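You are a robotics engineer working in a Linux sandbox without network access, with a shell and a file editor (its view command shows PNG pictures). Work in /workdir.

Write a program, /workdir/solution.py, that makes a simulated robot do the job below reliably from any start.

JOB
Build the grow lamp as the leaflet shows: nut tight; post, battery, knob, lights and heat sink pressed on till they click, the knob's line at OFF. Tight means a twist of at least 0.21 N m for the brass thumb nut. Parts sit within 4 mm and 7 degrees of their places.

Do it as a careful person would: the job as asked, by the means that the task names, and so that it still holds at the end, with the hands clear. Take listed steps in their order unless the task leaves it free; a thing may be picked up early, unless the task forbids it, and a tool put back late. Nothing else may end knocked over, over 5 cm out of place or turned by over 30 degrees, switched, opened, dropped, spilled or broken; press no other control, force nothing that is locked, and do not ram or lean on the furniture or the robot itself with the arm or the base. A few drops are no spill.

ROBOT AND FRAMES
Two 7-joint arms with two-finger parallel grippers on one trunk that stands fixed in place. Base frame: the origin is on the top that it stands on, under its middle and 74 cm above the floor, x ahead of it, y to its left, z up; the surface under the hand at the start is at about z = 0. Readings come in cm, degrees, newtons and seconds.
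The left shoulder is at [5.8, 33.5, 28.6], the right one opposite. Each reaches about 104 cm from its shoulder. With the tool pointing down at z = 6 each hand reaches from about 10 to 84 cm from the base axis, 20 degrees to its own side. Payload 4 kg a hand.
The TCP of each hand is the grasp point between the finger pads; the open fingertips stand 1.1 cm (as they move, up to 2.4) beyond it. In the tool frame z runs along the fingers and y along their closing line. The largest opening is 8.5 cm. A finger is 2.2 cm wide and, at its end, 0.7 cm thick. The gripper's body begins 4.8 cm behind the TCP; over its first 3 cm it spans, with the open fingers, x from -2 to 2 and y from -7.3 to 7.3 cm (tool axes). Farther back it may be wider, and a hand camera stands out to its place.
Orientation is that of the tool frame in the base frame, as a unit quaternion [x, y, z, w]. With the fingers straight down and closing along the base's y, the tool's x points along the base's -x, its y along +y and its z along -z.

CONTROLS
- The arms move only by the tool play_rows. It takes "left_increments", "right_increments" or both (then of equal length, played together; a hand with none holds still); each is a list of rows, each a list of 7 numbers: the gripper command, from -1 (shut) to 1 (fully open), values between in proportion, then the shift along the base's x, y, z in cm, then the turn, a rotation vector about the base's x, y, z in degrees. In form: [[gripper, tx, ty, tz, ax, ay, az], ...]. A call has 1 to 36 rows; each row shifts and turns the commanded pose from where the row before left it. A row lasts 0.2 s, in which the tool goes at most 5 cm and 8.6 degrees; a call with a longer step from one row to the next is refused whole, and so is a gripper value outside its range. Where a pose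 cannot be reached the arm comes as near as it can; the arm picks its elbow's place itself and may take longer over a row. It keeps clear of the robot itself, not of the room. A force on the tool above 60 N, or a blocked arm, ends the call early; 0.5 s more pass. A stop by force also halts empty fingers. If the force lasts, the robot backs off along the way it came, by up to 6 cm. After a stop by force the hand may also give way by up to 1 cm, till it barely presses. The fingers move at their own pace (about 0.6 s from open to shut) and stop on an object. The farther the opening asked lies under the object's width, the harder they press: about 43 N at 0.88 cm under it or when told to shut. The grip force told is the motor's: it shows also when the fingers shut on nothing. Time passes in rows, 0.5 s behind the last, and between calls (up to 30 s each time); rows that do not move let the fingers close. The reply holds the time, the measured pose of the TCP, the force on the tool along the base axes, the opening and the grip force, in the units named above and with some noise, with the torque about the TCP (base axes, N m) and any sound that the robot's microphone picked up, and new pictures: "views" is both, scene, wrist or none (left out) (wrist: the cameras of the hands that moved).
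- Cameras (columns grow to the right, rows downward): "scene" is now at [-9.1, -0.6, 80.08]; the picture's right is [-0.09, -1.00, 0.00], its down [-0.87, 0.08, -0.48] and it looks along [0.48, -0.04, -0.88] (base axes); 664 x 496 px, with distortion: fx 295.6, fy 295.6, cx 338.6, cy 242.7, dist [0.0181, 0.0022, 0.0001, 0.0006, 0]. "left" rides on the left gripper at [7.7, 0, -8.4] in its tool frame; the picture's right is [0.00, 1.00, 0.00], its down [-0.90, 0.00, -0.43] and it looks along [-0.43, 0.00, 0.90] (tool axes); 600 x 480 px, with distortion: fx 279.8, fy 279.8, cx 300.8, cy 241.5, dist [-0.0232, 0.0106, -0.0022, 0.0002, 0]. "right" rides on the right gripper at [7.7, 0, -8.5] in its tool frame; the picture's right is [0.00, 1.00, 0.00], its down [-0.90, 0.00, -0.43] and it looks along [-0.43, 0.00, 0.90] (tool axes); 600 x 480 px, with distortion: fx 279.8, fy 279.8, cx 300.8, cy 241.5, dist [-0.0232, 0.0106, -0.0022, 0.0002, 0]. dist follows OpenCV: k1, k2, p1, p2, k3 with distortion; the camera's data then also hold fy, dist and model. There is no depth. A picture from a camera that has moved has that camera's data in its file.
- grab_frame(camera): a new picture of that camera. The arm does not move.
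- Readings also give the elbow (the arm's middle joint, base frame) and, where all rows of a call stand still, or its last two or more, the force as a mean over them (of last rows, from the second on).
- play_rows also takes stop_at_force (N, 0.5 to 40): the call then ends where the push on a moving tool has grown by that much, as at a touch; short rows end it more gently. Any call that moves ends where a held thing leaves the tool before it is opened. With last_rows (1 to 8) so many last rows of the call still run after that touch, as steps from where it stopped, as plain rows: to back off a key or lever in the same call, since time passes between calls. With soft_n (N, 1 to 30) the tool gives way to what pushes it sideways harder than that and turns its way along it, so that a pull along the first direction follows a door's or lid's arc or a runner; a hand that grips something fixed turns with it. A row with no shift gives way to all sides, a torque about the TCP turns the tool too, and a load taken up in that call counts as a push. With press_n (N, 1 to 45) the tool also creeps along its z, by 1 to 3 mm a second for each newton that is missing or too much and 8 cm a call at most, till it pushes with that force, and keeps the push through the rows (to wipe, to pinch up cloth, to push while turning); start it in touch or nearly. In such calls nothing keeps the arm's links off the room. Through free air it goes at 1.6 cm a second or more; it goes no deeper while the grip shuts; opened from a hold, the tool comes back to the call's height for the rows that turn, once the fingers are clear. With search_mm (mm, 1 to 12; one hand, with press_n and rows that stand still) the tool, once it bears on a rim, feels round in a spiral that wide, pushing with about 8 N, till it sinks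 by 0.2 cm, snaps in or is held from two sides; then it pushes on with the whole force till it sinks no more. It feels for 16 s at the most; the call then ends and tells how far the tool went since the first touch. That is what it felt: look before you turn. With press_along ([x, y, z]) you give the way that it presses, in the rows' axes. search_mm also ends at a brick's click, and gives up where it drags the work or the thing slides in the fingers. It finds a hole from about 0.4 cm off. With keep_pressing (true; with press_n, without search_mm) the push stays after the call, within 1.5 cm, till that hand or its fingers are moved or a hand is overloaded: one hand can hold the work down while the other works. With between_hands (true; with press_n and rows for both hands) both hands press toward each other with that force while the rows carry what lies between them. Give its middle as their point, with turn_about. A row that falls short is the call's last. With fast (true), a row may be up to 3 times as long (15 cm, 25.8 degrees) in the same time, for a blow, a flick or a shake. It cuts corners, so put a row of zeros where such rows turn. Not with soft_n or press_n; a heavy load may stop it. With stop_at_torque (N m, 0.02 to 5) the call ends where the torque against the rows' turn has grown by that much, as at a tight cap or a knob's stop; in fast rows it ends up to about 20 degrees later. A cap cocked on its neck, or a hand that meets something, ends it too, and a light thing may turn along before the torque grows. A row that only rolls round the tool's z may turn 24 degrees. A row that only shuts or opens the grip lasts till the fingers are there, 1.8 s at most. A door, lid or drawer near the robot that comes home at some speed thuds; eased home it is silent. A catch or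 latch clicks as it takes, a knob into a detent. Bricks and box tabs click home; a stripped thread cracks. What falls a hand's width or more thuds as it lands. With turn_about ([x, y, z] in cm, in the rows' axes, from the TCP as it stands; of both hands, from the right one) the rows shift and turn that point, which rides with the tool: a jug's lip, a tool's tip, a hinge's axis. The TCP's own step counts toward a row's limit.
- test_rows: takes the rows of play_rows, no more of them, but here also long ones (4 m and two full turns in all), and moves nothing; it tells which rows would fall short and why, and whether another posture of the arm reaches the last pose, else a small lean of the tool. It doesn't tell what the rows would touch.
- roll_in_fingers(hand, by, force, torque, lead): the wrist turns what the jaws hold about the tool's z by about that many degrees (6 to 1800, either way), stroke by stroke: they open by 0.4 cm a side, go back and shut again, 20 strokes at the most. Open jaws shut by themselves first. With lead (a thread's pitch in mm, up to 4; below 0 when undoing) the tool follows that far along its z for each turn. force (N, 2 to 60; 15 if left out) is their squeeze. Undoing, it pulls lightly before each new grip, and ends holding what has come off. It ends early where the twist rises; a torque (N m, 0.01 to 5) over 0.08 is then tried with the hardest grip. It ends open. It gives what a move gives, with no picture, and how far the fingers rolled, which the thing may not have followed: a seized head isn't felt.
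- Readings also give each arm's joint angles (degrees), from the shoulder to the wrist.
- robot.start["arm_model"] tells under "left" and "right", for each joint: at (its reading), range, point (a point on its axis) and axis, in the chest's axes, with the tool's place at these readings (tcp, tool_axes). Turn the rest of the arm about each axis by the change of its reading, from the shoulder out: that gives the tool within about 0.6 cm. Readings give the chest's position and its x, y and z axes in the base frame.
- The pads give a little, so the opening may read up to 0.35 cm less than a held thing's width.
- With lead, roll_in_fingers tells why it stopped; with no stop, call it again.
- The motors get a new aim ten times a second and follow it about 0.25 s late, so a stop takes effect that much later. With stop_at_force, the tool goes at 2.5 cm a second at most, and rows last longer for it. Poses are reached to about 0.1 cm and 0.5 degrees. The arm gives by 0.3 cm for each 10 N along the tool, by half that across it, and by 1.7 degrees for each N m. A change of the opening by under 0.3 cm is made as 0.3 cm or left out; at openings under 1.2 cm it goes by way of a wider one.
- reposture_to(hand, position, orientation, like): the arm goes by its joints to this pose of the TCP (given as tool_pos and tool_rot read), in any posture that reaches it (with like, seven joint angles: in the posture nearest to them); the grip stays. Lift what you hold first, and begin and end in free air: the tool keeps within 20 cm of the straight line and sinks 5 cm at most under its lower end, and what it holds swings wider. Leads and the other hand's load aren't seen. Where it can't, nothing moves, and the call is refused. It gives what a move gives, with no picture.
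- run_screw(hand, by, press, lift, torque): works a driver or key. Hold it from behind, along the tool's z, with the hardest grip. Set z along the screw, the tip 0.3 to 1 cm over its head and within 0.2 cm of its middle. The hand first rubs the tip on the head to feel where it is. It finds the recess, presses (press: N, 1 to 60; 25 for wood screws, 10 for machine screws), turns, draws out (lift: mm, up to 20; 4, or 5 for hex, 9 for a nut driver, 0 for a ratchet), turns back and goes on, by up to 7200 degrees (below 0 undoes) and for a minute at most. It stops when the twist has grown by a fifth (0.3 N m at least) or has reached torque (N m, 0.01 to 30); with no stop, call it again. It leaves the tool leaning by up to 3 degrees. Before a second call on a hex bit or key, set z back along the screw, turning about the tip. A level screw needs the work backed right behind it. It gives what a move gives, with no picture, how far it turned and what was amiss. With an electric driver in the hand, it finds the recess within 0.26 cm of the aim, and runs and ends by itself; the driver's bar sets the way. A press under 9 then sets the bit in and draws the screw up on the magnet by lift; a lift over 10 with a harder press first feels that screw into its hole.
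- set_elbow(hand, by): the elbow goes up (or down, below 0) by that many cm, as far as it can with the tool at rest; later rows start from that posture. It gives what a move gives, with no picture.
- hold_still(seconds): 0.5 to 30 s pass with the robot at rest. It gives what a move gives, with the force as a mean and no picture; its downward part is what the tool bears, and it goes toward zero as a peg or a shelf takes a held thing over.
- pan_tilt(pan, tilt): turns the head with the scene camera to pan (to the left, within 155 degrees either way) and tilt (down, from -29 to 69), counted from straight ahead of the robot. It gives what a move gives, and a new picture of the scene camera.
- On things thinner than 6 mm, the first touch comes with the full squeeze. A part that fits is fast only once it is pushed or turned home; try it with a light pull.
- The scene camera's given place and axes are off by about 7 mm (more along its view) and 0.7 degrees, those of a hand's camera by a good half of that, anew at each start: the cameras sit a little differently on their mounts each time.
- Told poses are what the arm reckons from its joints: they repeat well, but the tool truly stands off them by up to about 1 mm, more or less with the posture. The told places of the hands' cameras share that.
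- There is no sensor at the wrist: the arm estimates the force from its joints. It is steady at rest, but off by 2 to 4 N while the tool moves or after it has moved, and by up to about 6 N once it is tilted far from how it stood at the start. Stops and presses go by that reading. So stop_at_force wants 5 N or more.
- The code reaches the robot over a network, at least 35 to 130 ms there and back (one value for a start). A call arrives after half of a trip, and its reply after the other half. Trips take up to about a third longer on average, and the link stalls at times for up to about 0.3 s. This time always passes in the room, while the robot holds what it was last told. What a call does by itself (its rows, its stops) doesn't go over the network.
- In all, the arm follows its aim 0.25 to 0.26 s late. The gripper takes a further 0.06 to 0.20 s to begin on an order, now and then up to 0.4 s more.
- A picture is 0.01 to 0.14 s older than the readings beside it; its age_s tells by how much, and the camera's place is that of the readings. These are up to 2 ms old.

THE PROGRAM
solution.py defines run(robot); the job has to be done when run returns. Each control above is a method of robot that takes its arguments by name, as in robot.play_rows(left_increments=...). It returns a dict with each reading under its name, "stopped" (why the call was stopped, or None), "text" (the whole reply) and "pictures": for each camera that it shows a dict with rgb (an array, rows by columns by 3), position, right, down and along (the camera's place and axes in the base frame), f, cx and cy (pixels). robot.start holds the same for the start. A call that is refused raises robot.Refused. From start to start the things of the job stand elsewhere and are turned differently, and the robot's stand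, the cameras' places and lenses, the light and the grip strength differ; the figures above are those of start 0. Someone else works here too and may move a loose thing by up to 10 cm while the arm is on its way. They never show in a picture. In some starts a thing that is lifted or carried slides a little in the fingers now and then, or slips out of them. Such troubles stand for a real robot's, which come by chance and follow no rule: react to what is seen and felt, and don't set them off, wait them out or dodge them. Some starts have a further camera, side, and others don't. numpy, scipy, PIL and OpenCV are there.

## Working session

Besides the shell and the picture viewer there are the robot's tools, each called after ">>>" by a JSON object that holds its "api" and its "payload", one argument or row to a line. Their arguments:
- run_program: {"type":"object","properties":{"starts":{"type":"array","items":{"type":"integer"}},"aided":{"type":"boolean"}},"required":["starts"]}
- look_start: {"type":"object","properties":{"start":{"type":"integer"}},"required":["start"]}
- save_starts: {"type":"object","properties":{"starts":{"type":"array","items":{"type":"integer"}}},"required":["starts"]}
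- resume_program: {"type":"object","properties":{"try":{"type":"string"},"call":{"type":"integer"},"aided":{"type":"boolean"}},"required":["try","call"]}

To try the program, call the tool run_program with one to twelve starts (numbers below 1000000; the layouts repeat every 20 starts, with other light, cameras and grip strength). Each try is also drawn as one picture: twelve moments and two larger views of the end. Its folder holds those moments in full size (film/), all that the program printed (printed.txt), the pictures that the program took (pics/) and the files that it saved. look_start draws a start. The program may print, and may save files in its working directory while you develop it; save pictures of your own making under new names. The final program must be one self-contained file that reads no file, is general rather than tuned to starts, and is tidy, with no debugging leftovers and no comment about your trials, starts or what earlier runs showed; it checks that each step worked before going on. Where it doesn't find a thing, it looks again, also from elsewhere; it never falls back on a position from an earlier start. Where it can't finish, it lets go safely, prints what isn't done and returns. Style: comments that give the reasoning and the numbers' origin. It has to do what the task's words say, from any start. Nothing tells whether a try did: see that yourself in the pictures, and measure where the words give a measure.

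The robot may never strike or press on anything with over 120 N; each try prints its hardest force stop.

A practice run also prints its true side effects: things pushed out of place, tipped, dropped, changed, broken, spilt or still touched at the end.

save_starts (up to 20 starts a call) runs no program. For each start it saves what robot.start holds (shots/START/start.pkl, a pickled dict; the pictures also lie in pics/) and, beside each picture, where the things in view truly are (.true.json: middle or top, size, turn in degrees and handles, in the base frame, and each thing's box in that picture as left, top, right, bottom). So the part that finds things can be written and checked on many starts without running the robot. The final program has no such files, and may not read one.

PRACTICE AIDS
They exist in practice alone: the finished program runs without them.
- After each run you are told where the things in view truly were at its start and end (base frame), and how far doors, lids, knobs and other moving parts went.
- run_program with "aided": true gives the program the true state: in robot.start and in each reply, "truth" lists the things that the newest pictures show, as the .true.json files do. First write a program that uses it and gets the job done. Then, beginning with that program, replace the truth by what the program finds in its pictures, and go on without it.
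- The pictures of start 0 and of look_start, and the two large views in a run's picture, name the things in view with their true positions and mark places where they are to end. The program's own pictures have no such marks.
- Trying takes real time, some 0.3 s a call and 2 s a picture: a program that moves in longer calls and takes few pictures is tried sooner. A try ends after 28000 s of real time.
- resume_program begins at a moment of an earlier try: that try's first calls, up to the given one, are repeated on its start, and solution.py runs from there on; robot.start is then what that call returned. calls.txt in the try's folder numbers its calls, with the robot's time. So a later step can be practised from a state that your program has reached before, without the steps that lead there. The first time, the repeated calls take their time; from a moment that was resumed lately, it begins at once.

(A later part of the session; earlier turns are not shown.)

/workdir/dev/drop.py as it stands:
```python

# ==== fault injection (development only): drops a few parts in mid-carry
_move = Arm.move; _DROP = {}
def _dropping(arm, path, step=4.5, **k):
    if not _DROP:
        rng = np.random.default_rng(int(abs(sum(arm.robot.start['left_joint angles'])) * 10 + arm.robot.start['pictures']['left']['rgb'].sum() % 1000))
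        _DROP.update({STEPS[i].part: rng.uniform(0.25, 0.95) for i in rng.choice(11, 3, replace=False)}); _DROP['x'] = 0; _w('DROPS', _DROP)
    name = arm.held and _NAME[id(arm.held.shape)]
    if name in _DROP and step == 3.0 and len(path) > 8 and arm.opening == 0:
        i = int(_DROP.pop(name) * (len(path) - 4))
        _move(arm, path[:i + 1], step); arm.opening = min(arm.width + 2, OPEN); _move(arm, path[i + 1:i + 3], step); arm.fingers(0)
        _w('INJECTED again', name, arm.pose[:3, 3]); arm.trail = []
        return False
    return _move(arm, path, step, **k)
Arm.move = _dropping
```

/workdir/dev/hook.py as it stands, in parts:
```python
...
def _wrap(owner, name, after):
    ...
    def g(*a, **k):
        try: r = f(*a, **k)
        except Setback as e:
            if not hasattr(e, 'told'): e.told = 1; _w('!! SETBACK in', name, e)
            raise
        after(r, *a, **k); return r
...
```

```bash
cd /workdir; for d in runs/020*; do echo "# $d"; grep -E "SETBACK|INJECTED|DETOUR|MOVE ENDED|Error|PRINT (Stop|The [lr]..?h?t)" $d/log.txt | sed -E 's/ +/ /g; s/^\[([0-9]+) [0-9]+\]/\1/; s/!! SETBACK in//; s/INJECTED again/DROP/' | grep -v "route it slipped" | cut -c1-90 | awk '{k=$0; sub(/^[0-9]+ /,"",k); if(k!=p)print; p=k}' | head -12; done
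```

```text
# runs/020_start16
118 DROP post [23.34 0.22 20.87]
158 MOVE ENDED [ 51.14 -63.77 5.46] [ 48.14 -64.21 8.06] [ 1.1 69.9 57.2 63.1 -19.2 83.9 -
162 MOVE ENDED [ 51.14 -63.77 5.46] [ 47.41 -64.37 17.38] [ -16.9 53. 9.9 60.1 21.4 92.2 -
166 MOVE ENDED [ 51.14 -63.77 5.46] [ 47.56 -64.51 18.43] [ -17.7 52.3 8.4 59.1 22.3 93.5 
167  route the arm did not get there
168 MOVE ENDED [ 51.14 -63.77 5.46] [ 48.73 -64.47 18.44] [ -16.9 54.2 9.9 55.4 21.2 95.4 
172 MOVE ENDED [ 51.14 -63.77 5.46] [ 47.79 -64.56 19.71] [ -19.3 51.7 4.6 57.8 25. 95.6 -
176 MOVE ENDED [ 51.14 -63.77 5.46] [ 47.9 -64.74 21.66] [ -19.3 50.6 5. 56.1 25. 97.5 -11
177  route the arm did not get there
178 MOVE ENDED [ 46.63 -66.04 5.4 ] [ 46.49 -66.01 8.27] [ -16.2 63.6 12.2 59.5 22.4 87.5 
182 MOVE ENDED [ 46.63 -66.04 5.4 ] [ 45.51 -65.63 19.58] [ -21. 53.1 1.8 58.6 30. 98.4 -1
186 MOVE ENDED [ 46.63 -66.04 5.4 ] [ 46.74 -65.87 13.83] [ -20.7 58.9 1.5 57.7 30.2 94.7 
# runs/020_start17
98 DROP knob [40.87 16.99 6.38]
105 == PLAN knob left DETOUR cost 2.1 slant 15 open 4.6
120 == PLAN knob left DETOUR cost 6.3 slant 45 open 4.6
122 == PLAN knob left DETOUR cost 6.6 slant 45 open 4.6
124 == PLAN knob left DETOUR cost 6.7 slant 45 open 4.6
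133 MOVE ENDED [ 30.47 -46.34 4.49] [ 40.44 -36.7 7.29] [ 74.3 83.4 25.5 3.1 0.4 86.9 -88.
135 MOVE ENDED [ 44.25 -31.28 27. ] [ 44.26 -31.14 24.15] [ 66.9 69.5 22. 1.6 -3.2 99.1 -8
137 MOVE ENDED [ 30.47 -46.34 4.49] [ 43.62 -32.57 22.3 ] [ 68.8 71.2 23.9 2. -2.8 96.9 -8
139 MOVE ENDED [ 44.2 -31.06 27. ] [ 44.26 -30.92 24.97] [ 66.8 68.8 23.5 1.6 -4.9 99.6 -8
141 MOVE ENDED [ 30.47 -46.34 4.49] [ 43.3 -32.98 22.11] [ 69.7 71.5 26.4 2.1 -4.2 96.5 -8
142  route the arm did not get there
142  put_away there is no place to leave it
# runs/020_start18
72 DROP battery [20.75 16.45 8.51]
158 DROP head [ 36.18 -10.18 19.53]
240  grip it is not between the fingers
243 MOVE ENDED [ 24.54 -21.69 3.38] [ 24.47 -21.7 4.99] [ 56.1 55.2 -29.9 75.5 29.3 56.9 2
246  grip it is not between the fingers
307 PRINT Stopped: the red light would not go on.
# runs/020_start19
231 DROP blue light [ 25.39 -12.09 19.61]
238 == PLAN blue light right DETOUR cost 7.4 slant 47 open 4.4
274 MOVE ENDED [ 23.66 -40.09 7.77] [ 26.01 -29.11 11.95] [ 61.4 53.3 -22.1 61.2 17.8 61.8
278 MOVE ENDED [ 23.66 -40.09 7.77] [ 26.78 -22.87 26.05] [67.4 37.9 -1.7 61.2 -1.4 75.8 5
282 MOVE ENDED [ 23.66 -40.09 7.77] [ 26.73 -22.86 25.99] [67.7 38. -1.7 61.1 -0.9 75.9 51
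283  route the arm did not get there
297 DROP white light [ 30.79 -20.94 15.4 ]
336 DROP heat sink [26.57 -7.32 20.28]
343 == PLAN heat sink left DETOUR cost 3.0 slant 15 open 6.5
358 == PLAN heat sink left DETOUR cost 7.3 slant 30 open 6.5
# runs/020_start23
61 DROP saucer [38.91 10.47 12.1 ]
73  grip it is not between the fingers
127 DROP knob [22.5 21.52 6. ]
298 DROP white light [ 25.24 -15.82 17.42]
305 == PLAN white light right DETOUR cost 2.6 slant 15 open 4.4
319 == PLAN white light left DETOUR cost 5.8 slant 45 open 4.4
# runs/020_start26
56 DROP saucer [40.07 4.92 5.09]
93 DROP battery [23.83 4.18 9.15]
313 DROP heat sink [ 31.59 -13.49 20.38]
328  grip it is not between the fingers
# runs/020_start28
75 DROP battery [32.16 12.96 8.26]
140 DROP post [45.22 11.03 21.07]
183 MOVE ENDED [ 53.62 -61.4 5.46] [ 50.86 -61.99 7.57] [-5.7 69.1 37. 51.6 -4.1 91.5 54.2
187 MOVE ENDED [ 53.62 -61.4 5.46] [ 49.71 -62.06 12.96] [-17.6 59.8 3.7 54.2 23.2 95.5 41
191 MOVE ENDED [ 53.62 -61.4 5.46] [ 49.76 -62.09 16.43] [-18.5 57.7 2.1 51.8 24.2 99.7 42
192  route the arm did not get there
193 MOVE ENDED [ 53.62 -61.4 5.46] [ 51.29 -62.36 15.8 ] [-11.3 60.9 21.9 47.9 10.3 98.9 -
194 MOVE ENDED [ 50.78 -62.39 17.31] [ 50.82 -62.08 16.12] [-11.7 60.8 20.2 47.9 11.9 100.
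195 MOVE ENDED [ 50.82 -62.08 27. ] [ 50.08 -61.78 16.66] [-11.7 60.8 20.3 47.9 12.2 101.9
197 MOVE ENDED [ 53.62 -61.4 5.46] [ 49.9 -61.94 16.64] [-18.2 60.2 2.3 47.5 24.6 104.1 -3
198 MOVE ENDED [ 49.9 -61.94 27. ] [ 49.4 -61.7 17.34] [-18.1 59.9 2.4 47.6 24.8 105.4 -36
200 MOVE ENDED [ 53.62 -61.4 5.46] [ 49.52 -61.79 17.15] [-17.5 60. 4.1 47.5 23.7 104.9 -4
# runs/020_start29
97 DROP knob [16.27 21.13 5.81]
181 DROP spacer [30.06 21.08 10.95]
262 DROP blue light [21.83 -7.68 19.67]
335  locate the blue light is nowhere to be seen
 if _ST['n'] > 750: raise RuntimeError('too long')
RuntimeError: too long
751 PRINT CRASH 'n'] > 750: raise RuntimeError('too long')
RuntimeError: too long
```

```bash
cd /workdir && wc -l src/*.py && ls runs | tail -30
```

```text
  228 src/10_geometry.py
   45 src/20_shapes.py
  219 src/25_kit.py
  292 src/30_vision.py
  195 src/35_search.py
  197 src/50_arm.py
  135 src/60_scene.py
  159 src/70_plan.py
  528 src/80_job.py
 1998 total
015_start11
015_start15
015_start3
015_start4
015_start6
015_start7
015_start8
015_start9
016_start0
017_start0
018_start10
018_start4
019_start0
019_start1
019_start11
019_start12
019_start13
019_start14
019_start15
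019_start2
019_start5
019_start7
020_start16
020_start17
020_start18
020_start19
020_start23
020_start26
020_start28
020_start29
```

```bash
cd /workdir && cat src/80_job.py
```

```text
# ---------------------------------------------------------------- the job

SURE = 0.42         # true fits score 0.5 to 0.9, chance fits mostly under 0.35
# How far a thing may be from where it was last seen (three shifts, three turns):
STANDING = [0.3, 0.3, 0.03, 0.15, 0.15, 2]          # squarely on its support,
LEANING = [0.3, 0.3, 0.3, 3, 3, 3]                  # on or against something else,
HELD = [0.08, 0.06, 0.02, 0.15, 0.3, 1]             # fast in the fingers (tool axes)
MIDDLE = np.array([32.0, -4.0, 0.0])        # of the table's part between the arms
TRAY_OF = {name: 'grey tray' if name in ('head', 'heat sink') or 'light' in name else 'yellow tray' for name in KINDS}


class Builder:
    """Works with one arm at a time while the other waits at the table's side."""

    def __init__(self, robot):
        self.robot, self.scene = robot, Scene()
        self.arms = [Arm(robot, 'right'), Arm(robot, 'left')]
        self.parked = set()
        self.grips, self.failed = [], []        # tried in this try at a step, and in earlier ones
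        self.clicks_before, self.pokes, self.detours = 0, 0, 0      # of the step in hand

    # ---- moving

    def obstacles(self, *but):
        return [TABLE, TRUNK] + self.scene.others(*but)

    def park(self, arm):
        if arm not in self.parked:
            self.route(arm, arm.rest)
            self.parked.add(arm)

    def travel(self, arm, T):
        for other in self.arms:
            if other is not arm:
                self.park(other)
        self.parked.discard(arm)
        self.route(arm, T)

    def route(self, arm, T):
        for attempt in range(3):
            if attempt or abs(arm.joints[2]) > 50 and arm.order[2, 3] > OVERHEAD - 1:
                # The elbow has wandered, and a joint may be at its end: mend that high up.
                arm.move([shifted(arm.order, max(OVERHEAD + 3 - arm.order[2, 3], 0) * Z)])
                self.feel(arm)
                arm.repose()
            walls = [TRUNK] + [hand_at(other.order, OPEN) for other in self.arms if other is not arm]
            if arm.move(plan_route(arm, T, self.scene.others() + [TABLE], walls), 3.0 if arm.held else 4.5):
                return self.feel(arm)
            arm.move(arm.trail[:-4:-1])
            self.feel(arm)
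        raise Setback('the arm did not get there')

    def feel(self, arm):
        """Checks that what the hand holds is still between its fingers."""
        if arm.held and arm.width < arm.held_width - 0.5:
            raise Setback('it slipped out of the fingers')

    # ---- seeing

    def note_blockers(self, views):
        """Tells the views which known things may hide others."""
        for view in views:
            view.blockers = self.scene.others() + ([view.arm.held] if view.arm.held else [])

    def look_at(self, arm, target, twists):
        views = []
        for twist in twists:
            cost, T = plan_view(arm, target, twist)
            if cost < np.inf:
                self.travel(arm, T)
                views.append(arm.look())
        return views

    def sweep(self, arm, turned=0):
        """Views of the middle of the table from all round, then of the arm's own side."""
        views = self.look_at(arm, MIDDLE, np.array([-125, -45, 45, 125]) + turned)
        for x, y, twist in ((31, 24, 50), (28, 33, 0), (31, 45, -40)):
            views += self.look_at(arm, np.array([x, -y * arm.sign, 0.0]), [twist + turned])
        return views

    def find(self, name, views, centre, reach, rests=None):
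        """Searches the views for a thing, and notes it if it is there."""
        self.note_blockers(views)
        found = search(KINDS[name], views, self.scene.ground(name, centre, reach), rests)
        if found and found[0].score > SURE:
            self.scene.put(name, found[0])
            self.scene.put(name, self.scene.rested(name))
            return True
        return False

    def survey(self):
        """Calibrates both cameras on the foot, and finds everything on the table."""
        for turned in (0, 20, -20):
            views = [view for arm in self.arms for view in self.sweep(arm, turned)]
            found = search(KINDS['foot'], views[:4] + views[-7:-3], self.scene.ground('foot', MIDDLE, 26))
            if found and all(calibrate(arm, found[0], [v for v in views if v.arm is arm]) > 0.5 for arm in self.arms):
                self.scene.put('foot', appraise(found[0], views, [0.5, 0.5, 0.02, 0.02, 0.02, 2]))
                break
        else:
            raise Setback('the foot is nowhere to be seen')
        self.find('yellow tray', views, (32, 27), 20)
        self.find('grey tray', views, (32, -33), 20)
        if not self.find('leaflet', views, (52, -4), 20):
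            # Unseen, it is taken to stand as near as the trays leave room for.
            self.scene.put('leaflet', Body(KINDS['leaflet'].shape, frame((46, -4, 0), turn(-90 * Z))))
        # Large parts first, so that no piece of one is taken for a small part, and the
        # knob before the white light, from which only its line tells it.
        for step in sorted(STEPS, key=lambda step: -round(KINDS[step.part].shape.radius)):
            tray = self.scene.things.get(TRAY_OF[step.part])
            if tray and step.part in STANDS and self.find(
                    step.part, views, apply(tray.pose, (*STANDS[step.part], 0)), 1.5, [UPRIGHT]):
                continue
            if not (tray and self.find(step.part, views, middle_of(tray), 24)):
                self.find(step.part, views, MIDDLE, 65)
        for arm in self.arms[::-1]:
            self.calibrate_near(arm, [view for view in views if view.arm is arm])

    def calibrate_near(self, arm, views):
        """From one height a shift of the camera looks much like a turn of it: two views
        of the foot from as near as the work will be tell them apart."""
        foot, near = self.scene.things['foot'], []
        for twists in ((-90, -60, -120, -30), (90, 120, 60, 30))[::1 if arm.twist(arm.order) < 0 else -1]:
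            poses = (plan_view(arm, foot.pose[:3, 3], twist, height)[1] for height in (9, 13) for twist in twists)
            T = next((T for T in poses if pose_cost(arm, T, (OPEN,), self.obstacles()) < 2), None)
            if T is not None:
                self.travel(arm, T)
                near.append(arm.look())
        if near and self.follow('foot', near):
            calibrate(arm, foot, views + near)

    def look_round(self, centre, arm=None):
        """Three views of a place from above."""
        arm = arm or min(self.arms, key=lambda arm: plan_view(arm, centre, 0)[0] + 0.5 * (arm in self.parked))
        return self.look_at(arm, centre, (-90, 0, 90) if arm.twist(arm.order) < 0 else (90, 0, -90))

    def locate(self, name, arm=None):
        """Finds a thing that isn't where it was: near by first, then all over the table."""
        last = self.scene.things.get(name)
        if last:
            centre = middle_of(last) * [1, 1, 0]
            if self.find(name, self.look_round(centre, arm), centre, 22):
                return
        for turned in (10, -20):
            views = [view for arm in ([arm] if arm else self.arms) for view in self.sweep(arm, turned)]
            if self.find(name, views, MIDDLE, 65):
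                return
        raise Setback(f'the {name} is nowhere to be seen')

    def follow(self, name, views):
        """Fits a thing anew from where it was.  Gives whether it is there still."""
        self.note_blockers(views)
        last, fixed = self.scene.rested(name), name == 'foot' or name in self.scene.built
        body = refit(last, views, (STANDING,) if fixed else (STANDING, LEANING))
        if name == 'nut':
            body = max(body, appraise(flipped(last), views, STANDING), key=score_of)
        if body.score > SURE:
            self.scene.put(name, body)
        return body.score > SURE

    def follow_held(self, arm, views):
        """Measures how the part lies in the fingers.  One camera tells its depth and tilt
        less well than the table did on which it stood, so these stand unless it has slid:
        that is downward, and only a long part also swings."""
        self.feel(arm)
        self.note_blockers(views)
        held, down = arm.held, -views[-1].tool[2, :3] * [1, 0, 1]
        long = held.shape.radius > 5
        slid = [0.1 + 0.3 * abs(down[0]), 0.06, 0.1 + 0.3 * abs(down[2]), 0.3, 3 if long else 0.5, 2]
        best = refit(held, views, (HELD, slid))
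        if best.score < max(SURE, 0.7 * held.score):
            pivot = frame(Z * (fingertip(arm.width) - 0.5))
            for drop, tilt in itertools.product((0, 0.5, 1.0, 1.5), (0, -7, 7, -15, 15, -25, 25) if long else (0,)):
                T = shifted(pivot @ frame(R=turn(tilt * Y)) @ inverse(pivot) @ held.pose, drop * down)
                other = appraise(Body(held.shape, T, True), views, slid)
                if other.score > 1.15 * best.score + 0.04:
                    best = other
        if best.score > 0.3:
            arm.held = best

    # ---- taking and leaving

    def resting_poses(self, name, rests):
        """Poses in which a part may be left, for each free place, nearest first: one in easy
        reach, with room for the hand."""
        part, obstacles = self.scene.things[name], self.obstacles(name)
        shape, room = part.shape, Shape().prism(O, 5.5, 0.15, 30, edges='')
        turns = [turn(yaw * Z) @ turn(rest) for rest in rests for yaw in range(0, 360, 20)]
        given = []
        for p in sorted(self.scene.ground(name, MIDDLE, 42)(3.0), key=lambda p: np.linalg.norm(p - middle_of(part))):
            if (16 < p[0] < 46 and p[2] < DECK and all(np.linalg.norm(p - other) > 8 for other in given)
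                    and any(arm.leeway(frame(p + 3 * Z, DOWN)) > 4 for arm in self.arms)
                    and crowding(Body(room, frame(p)), obstacles) < np.inf):
                poses = [frame(p - (R @ shape.middle) * [1, 1, 0] - lowest(Body(shape, frame(R=R))) * Z, R) for R in turns]
                poses = [T for T in poses if not way_clear(Body(shape, shifted(T, 1.2 * Z)), obstacles, Z, 1.0)]
                if poses:
                    given.append(p)
                    yield poses

    def choose(self, step):
        """A plan to seat the part, or to leave it somewhere from where that is easier;
        and whether it is the first of these."""
        part, obstacles = self.scene.things[step.part], self.obstacles(step.part)
        upright, overturned = part.pose[2, 2] > 0.7, part.pose[2, 2] < -0.5
        goals = [shifted(self.scene.seat(step), step.proud * Z) @ spin for spin in step.spins]
        plan = None
        if upright or step.part != 'knob':          # a lying knob doesn't show its line
            leans = (0,) if step.part == 'nut' else LEANS       # the wrist must spin the nut about its axis
            plan = plan_move(self.arms, step, part, goals, obstacles, self.failed, leans)
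        # A part goes in best from an upright grip, but the post would hardly stand on the table.
        if plan and (upright and (plan.cost < 6.5 or self.detours) or step.part == 'post' or self.detours > 3):
            return plan, True
        # One grip turns a part by a quarter.  So one that is overturned, or lies with its top
        # side hemmed in, is first laid on its edge with that side open to the next grip.
        stand, edge = (UPRIGHT,), (ON_END, np.negative(ON_END))
        for rests in [stand] if upright else [edge, (UPSIDE_DOWN,)] if overturned else [stand, edge]:
            for goals in itertools.islice(self.resting_poses(step.part, rests), 10 if rests is edge else 4):
                if rests is edge:
                    goals = [goal for goal in goals if open_to_grip(self.arms, step.holds[0], goal, obstacles)]
                detour = goals and plan_move(self.arms, step.unmarked, part, goals, obstacles, self.failed)
                if upright:
                    worth = detour and not (plan and plan.cost + 2 < detour.cost)
                else:
                    worth = detour and (detour.cost < 8.5 or self.detours)
                if worth:
                    return detour, False
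        if plan:
            return plan, True
        raise Setback('no grip reaches it')

    def grip(self, name, plan):
        """Shuts the fingers on the part.  Gives False if it wasn't where it had been planned for."""
        arm, things = plan.arm, self.scene.things
        planned = things[name].pose
        arm.opening = min(plan.opening, OPEN)
        self.grips.append((arm, planned @ plan.grasp))
        self.travel(arm, backed(planned @ plan.grasp, STANDOFF))
        views = [arm.look()]
        if not self.follow(name, views):
            self.locate(name)
            return False
        seen = things[name].pose
        if not STEP_OF[name].period:        # a round part may be taken at any heading
            seen = frame(seen[:3, 3], turn_onto(planned[:3, 2], seen[:3, 2]) @ planned[:3, :3])
        if apart(planned @ plan.grasp, seen @ plan.grasp, 0.7, 12):
            return False
        T = seen @ plan.grasp
        if not arm.move([backed(T, STANDOFF), T], 1.0, stop_at_force=10):
            arm.move([backed(arm.order, 0.2)])
        views.append(arm.look())
        there = self.follow(name, views[1:]) and self.follow(name, views)
        held = inverse(views[1].tool) @ things[name].pose
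        aim_error = apply(held, plan.hold.middle) - apply(inverse(plan.grasp), plan.hold.middle)
        if not there or np.abs(aim_error).max() > 0.45:
            arm.move([backed(arm.order, STANDOFF)], 2.0)
            raise Setback('it is not between the fingers')
        if np.abs(aim_error[:2]).max() > 0.08:
            aim_error[2] = 0
            arm.move([shifted(arm.order, arm.order[:3, :3] @ aim_error)])
            held = shifted(held, -aim_error)
        arm.fingers(0)
        if not -0.4 < arm.width - plan.hold.width < 0.25:
            self.let_go(arm, plan.opening)
            raise Setback('the fingers missed it')
        held = shifted(held, -apply(held, plan.hold.middle)[1] * Y)
        arm.held, arm.held_width = squared(Body(things.pop(name).shape, held, True), Y), arm.width
        return True

    def let_go(self, arm, opening):
        arm.fingers(opening)
        arm.held = None
        # The first row takes back what a press has left of its push.
        arm.move([arm.pose, backed(arm.pose, 1.0), backed(arm.pose, STANDOFF)], 2.5)

    def set_down(self, arm, name, goal):
        """Leaves the held part at the goal."""
        self.travel(arm, shifted(goal @ inverse(arm.held.pose), 2 * Z))
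        self.follow_held(arm, [arm.look()])
        T = goal @ inverse(arm.held.pose)
        arm.move([shifted(T, 1.5 * Z), shifted(T, 0.3 * Z)], 1.0, stop_at_force=12)
        self.touch_down(arm, 6)
        self.scene.put(name, Body(arm.held.shape, frame((arm.pose @ arm.held.pose)[:3, 3], goal[:3, :3])))
        self.let_go(arm, arm.width + 1.6)

    def put_away(self, arm, name):
        """Leaves the held part at a free place, upright if the grip allows it."""
        self.scene.things[name] = Body(arm.held.shape, arm.pose @ arm.held.pose)
        places = list(itertools.islice(self.resting_poses(name, KINDS[name].rests + (ON_END,)), 3))
        del self.scene.things[name]
        for goals in places:
            cost, k = min((pose_cost(arm, goal @ inverse(arm.held.pose), (arm.width, arm.width + 1.6), self.obstacles())
                           + 3 * (1 - goal[2, 2]), k) for k, goal in enumerate(goals))
            if cost < np.inf:
                return self.set_down(arm, name, goals[k])
        raise Setback('there is no place to leave it')

    # ---- fitting a part

    def tool_for(self, arm, step, near):
        """The tool's pose that brings the held part into its seat, closest to the given one."""
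        goal, held = self.scene.seat(step), near @ arm.held.pose
        if step.period:
            goal = min((goal @ spin for spin in step.spins), key=lambda T: np.linalg.norm(offset(held, T)[3:]))
        else:
            goal = frame(goal[:3, 3], turn_onto(held[:3, 2], Z) @ held[:3, :3])
        return goal @ inverse(arm.held.pose)

    def line_up(self, arm, step, T):
        """Brings the held part over its seat, by pictures that show both.  The first is
        taken from the side, as the part may hide the seat from above."""
        hover, views = (step.entry + 0.9) * Z, []
        for _ in range(7):
            T = self.tool_for(arm, step, T)
            if not views:
                asides = [shifted(T, hover + Z + side * T[:3, 1]) for side in (3.5, -3.5, 0)]
                self.travel(arm, min(asides, key=lambda P: arm.strain(P) + 3 * (P is asides[2])
                                     + way_clear(hand_at(P, arm.width), self.obstacles(), Z, 1)))
            else:
                arm.move([shifted(T, hover + 0.5 * Z)] * (len(views) == 1) + [shifted(T, hover)], 1.5)
            views.append(arm.look())
            self.follow_held(arm, views[-2:])
            if not self.follow(step.on, views):
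                self.locate('foot', arm)
                views = []
                continue
            T = self.tool_for(arm, step, T)
            if len(views) > 1 and not apart(views[-1].tool @ arm.held.pose, shifted(T, hover) @ arm.held.pose,
                                            0.05 + 0.05 * len(views), 1.5):
                return T
        raise Setback(f'it does not come over its seat on the {step.on}')

    def bear_down(self, arm, force):
        """Presses down till the tool sinks no more."""
        for _ in range(4):
            z = arm.pose[2, 3]
            arm.press(force)
            if z - arm.pose[2, 3] < 0.25 or arm.reply['stopped']:
                break
        self.feel(arm)

    def touch_down(self, arm, force):
        """The same from free air, where a slanting tool may feel up to 6 N already."""
        self.bear_down(arm, force + np.clip(arm.upward_force - 1, 0, 5))

    def insert(self, arm, step, T):
        """Lowers the part into its seat with a light push."""
        for _ in range(2):
            T = self.line_up(arm, step, T)
            arm.move([shifted(T, (step.entry + 0.15) * Z)], 1.0, stop_at_force=15)
            self.touch_down(arm, 8)
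            if arm.pose[2, 3] - T[2, 3] > step.lodged and not self.clicked():
                arm.press(12, search_mm=3)
                arm.yield_to_sides()
                self.bear_down(arm, 10)
            height = arm.pose[2, 3] - T[2, 3]
            if height < step.lodged or self.clicked():
                if height > step.proud + 0.25 and not step.clicks:
                    self.bear_down(arm, 16)
                return
            arm.move([arm.pose, shifted(arm.pose, (step.entry + 1) * Z)], 1.0)
        raise Setback('it does not go in')

    def clicked(self):
        return sum(arm.clicks for arm in self.arms) > self.clicks_before

    def press_home(self, arm, forces):
        for force in forces:
            if not self.clicked():
                arm.press(force)

    def poke(self, name):
        """Presses a part home with the shut fingertips, which can't slide on it as a grip does."""
        body = self.scene.things[name]
        top = apply(body.pose, (0, 0, body.shape.corners[:, 2].max()))
        arm, T = plan_poke(sorted(self.arms, key=lambda arm: arm in self.parked), top + 0.2 * Z, self.obstacles(name))
        self.pokes += 1
        if arm is None:
            raise Setback('no finger reaches it')
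        arm.opening = 0
        self.travel(arm, shifted(T, 2.5 * Z))
        arm.move([shifted(T, 0.4 * Z)], 1.0, stop_at_force=12)
        self.touch_down(arm, 10)
        self.press_home(arm, (22, 32, 40, 45))
        for _ in range(2):      # the force is read up to 4 N high, and a tight fit takes 45: add 5 N at a time
            if not self.clicked():
                arm.shove(5 * GIVE)
        arm.move([arm.pose, shifted(arm.pose, STANDOFF * Z)], 3.0)

    def tighten(self, arm):
        """Spins the nut down its 1.25 mm thread, six turns in all.  Asks for 0.35 N m, well
        over the 0.21 that count as tight, and well under the 0.6 at which the pads slip."""
        arm.held = None
        for torque in (0.35,) * 4 + (0.27,):
            z = arm.pose[2, 3]
            stopped = arm.take(self.robot.roll_in_fingers(
                hand=arm.side, by=1080, force=15, torque=torque, lead=1.25))['stopped']
            if stopped or arm.pose[2, 3] > z + 0.1:
                break
        arm.order, arm.opening = arm.pose, arm.width
        return 'twist' in (stopped or '')

    def release(self, arm, step):
        """Lets go of a part in its seat, and makes it fast if the grip can.  Gives whether it is."""
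        name, width = step.part, arm.held_width
        if step.clicks and slant(arm.pose) < 25:
            # Above some 30 N a part slides in the fingers; on the post they bear on its collar.
            self.press_home(arm, (18, 28, 38, 45) if width < 1.5 else (18, 28))
        self.feel(arm)
        self.scene.put(name, Body(arm.held.shape, self.tool_for(arm, step, arm.pose) @ arm.held.pose))
        fast = self.tighten(arm) if name == 'nut' else self.clicked() or not step.clicks
        self.let_go(arm, width + 1.3)
        return fast

    def inspect(self, step):
        """Checks in pictures that a part sits in its seat; if it isn't there, finds it."""
        arm = next(arm for arm in self.arms if arm not in self.parked)
        for look in range(3):
            views = self.look_round(self.scene.seat(step)[:3, 3], arm) if look else [arm.look()]
            there, seen = self.follow(step.on, views), self.follow(step.part, views)
            if seen and self.scene.seated(step.part, 0.35):
                return
            if look and (there or seen):
                break
            if look == 1:       # the lamp has been moved, and the part may have gone with it
                self.locate('foot', arm)
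                self.scene.put(step.part, Body(KINDS[step.part].shape, self.scene.seat(step)))
        if not seen:
            self.locate(step.part)
        raise Setback('it does not sit in its seat')

    def turn_in_seat(self, step):
        """Takes a part again without lifting it, to tighten the nut or to set the knob."""
        part = self.scene.things[step.part]
        goals = [self.scene.seat(step) @ spin for spin in step.spins]
        plan = plan_move(self.arms, step, part, goals, self.obstacles(step.part), self.failed, (0,))
        if not plan:
            raise Setback('no grip reaches it')
        if not self.grip(step.part, plan):
            return False
        if step.period:
            arm = plan.arm
            arm.move([frame(arm.order[:3, 3], self.tool_for(arm, step, arm.order)[:3, :3])], stop_at_torque=0.5)
        return self.release(plan.arm, step)

    def mount(self, step):
        """One try at a step.  Gives True when the part is in its seat and fast."""
        name = step.part
        if name not in self.scene.things:
            self.locate(name)
        in_seat = self.scene.seated(name, step.lodged)
        if not in_seat or not (name == 'nut' or self.clicked() or step.clicks and self.pokes < 2):
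            self.clicks_before, self.pokes = sum(arm.clicks for arm in self.arms), 0
            plan, direct = self.choose(step)
            if not self.grip(name, plan):
                return False
            arm = plan.arm
            arm.move([shifted(arm.order, 1.0 * Z)], 1.0)
            self.follow_held(arm, [arm.look()])
            if not direct:
                self.set_down(arm, name, plan.goal)
                self.detours += 1
                return False
            self.insert(arm, step, plan.goal @ plan.grasp)
            fast = self.release(arm, step)
        elif name == 'nut' or name == 'knob' and self.clicked():
            fast = self.turn_in_seat(step)
        else:
            fast = False
        if step.clicks and not self.clicked():
            self.poke(name)
        self.inspect(step)
        if not (fast or self.clicked()):
            raise Setback('it is not fast')
        if name == 'knob' and abs(self.scene.misfit(name)[3]) > 4.5:
            raise Setback('its line is not at OFF')
        return True

    def recover(self, name):
        """After a setback: nothing in the hands, and the part's place known."""
        for arm in self.arms:
            if arm.held and arm.width > arm.held_width - 0.5:
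                self.put_away(arm, name)
            elif arm.held:
                self.scene.put(name, Body(arm.held.shape, arm.pose @ arm.held.pose))
                arm.held = None
                arm.move([arm.pose, shifted(arm.pose, 3 * Z)])
                arm.opening = OPEN
                self.locate(name)

    def build(self):
        self.survey()
        for step in STEPS:
            self.failed, self.pokes, self.detours = [], 0, 0
            self.clicks_before = sum(arm.clicks for arm in self.arms)
            for _ in range(12):
                self.grips = []
                try:
                    self.recover(step.part)
                    if self.mount(step):
                        break
                except (Setback, self.robot.Refused) as setback:
                    print(f'{step.part}: {setback}')
                    self.failed += self.grips
            else:
                raise Setback(f'the {step.part} would not go on')
            self.scene.built.append(step.part)

    def finish(self):
        """Leaves both hands empty and clear of the work."""
        for arm in sorted(self.arms, key=lambda arm: not arm.held):
            try:
                if arm.held:
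                    self.recover(next(step.part for step in STEPS if step.part not in self.scene.built))
                self.park(arm)
            except (Setback, self.robot.Refused) as trouble:
                print(f'The {arm.side} arm is not parked: {trouble}.')


def run(robot):
    builder = Builder(robot)
    try:
        builder.build()
    except (Setback, robot.Refused) as trouble:
        print(f'Stopped: {trouble}.')
    builder.finish()
    missing = [step.part for step in STEPS if step.part not in builder.scene.built]
    print('Not done: ' + ', '.join(missing) if missing else 'The lamp is built.')
```

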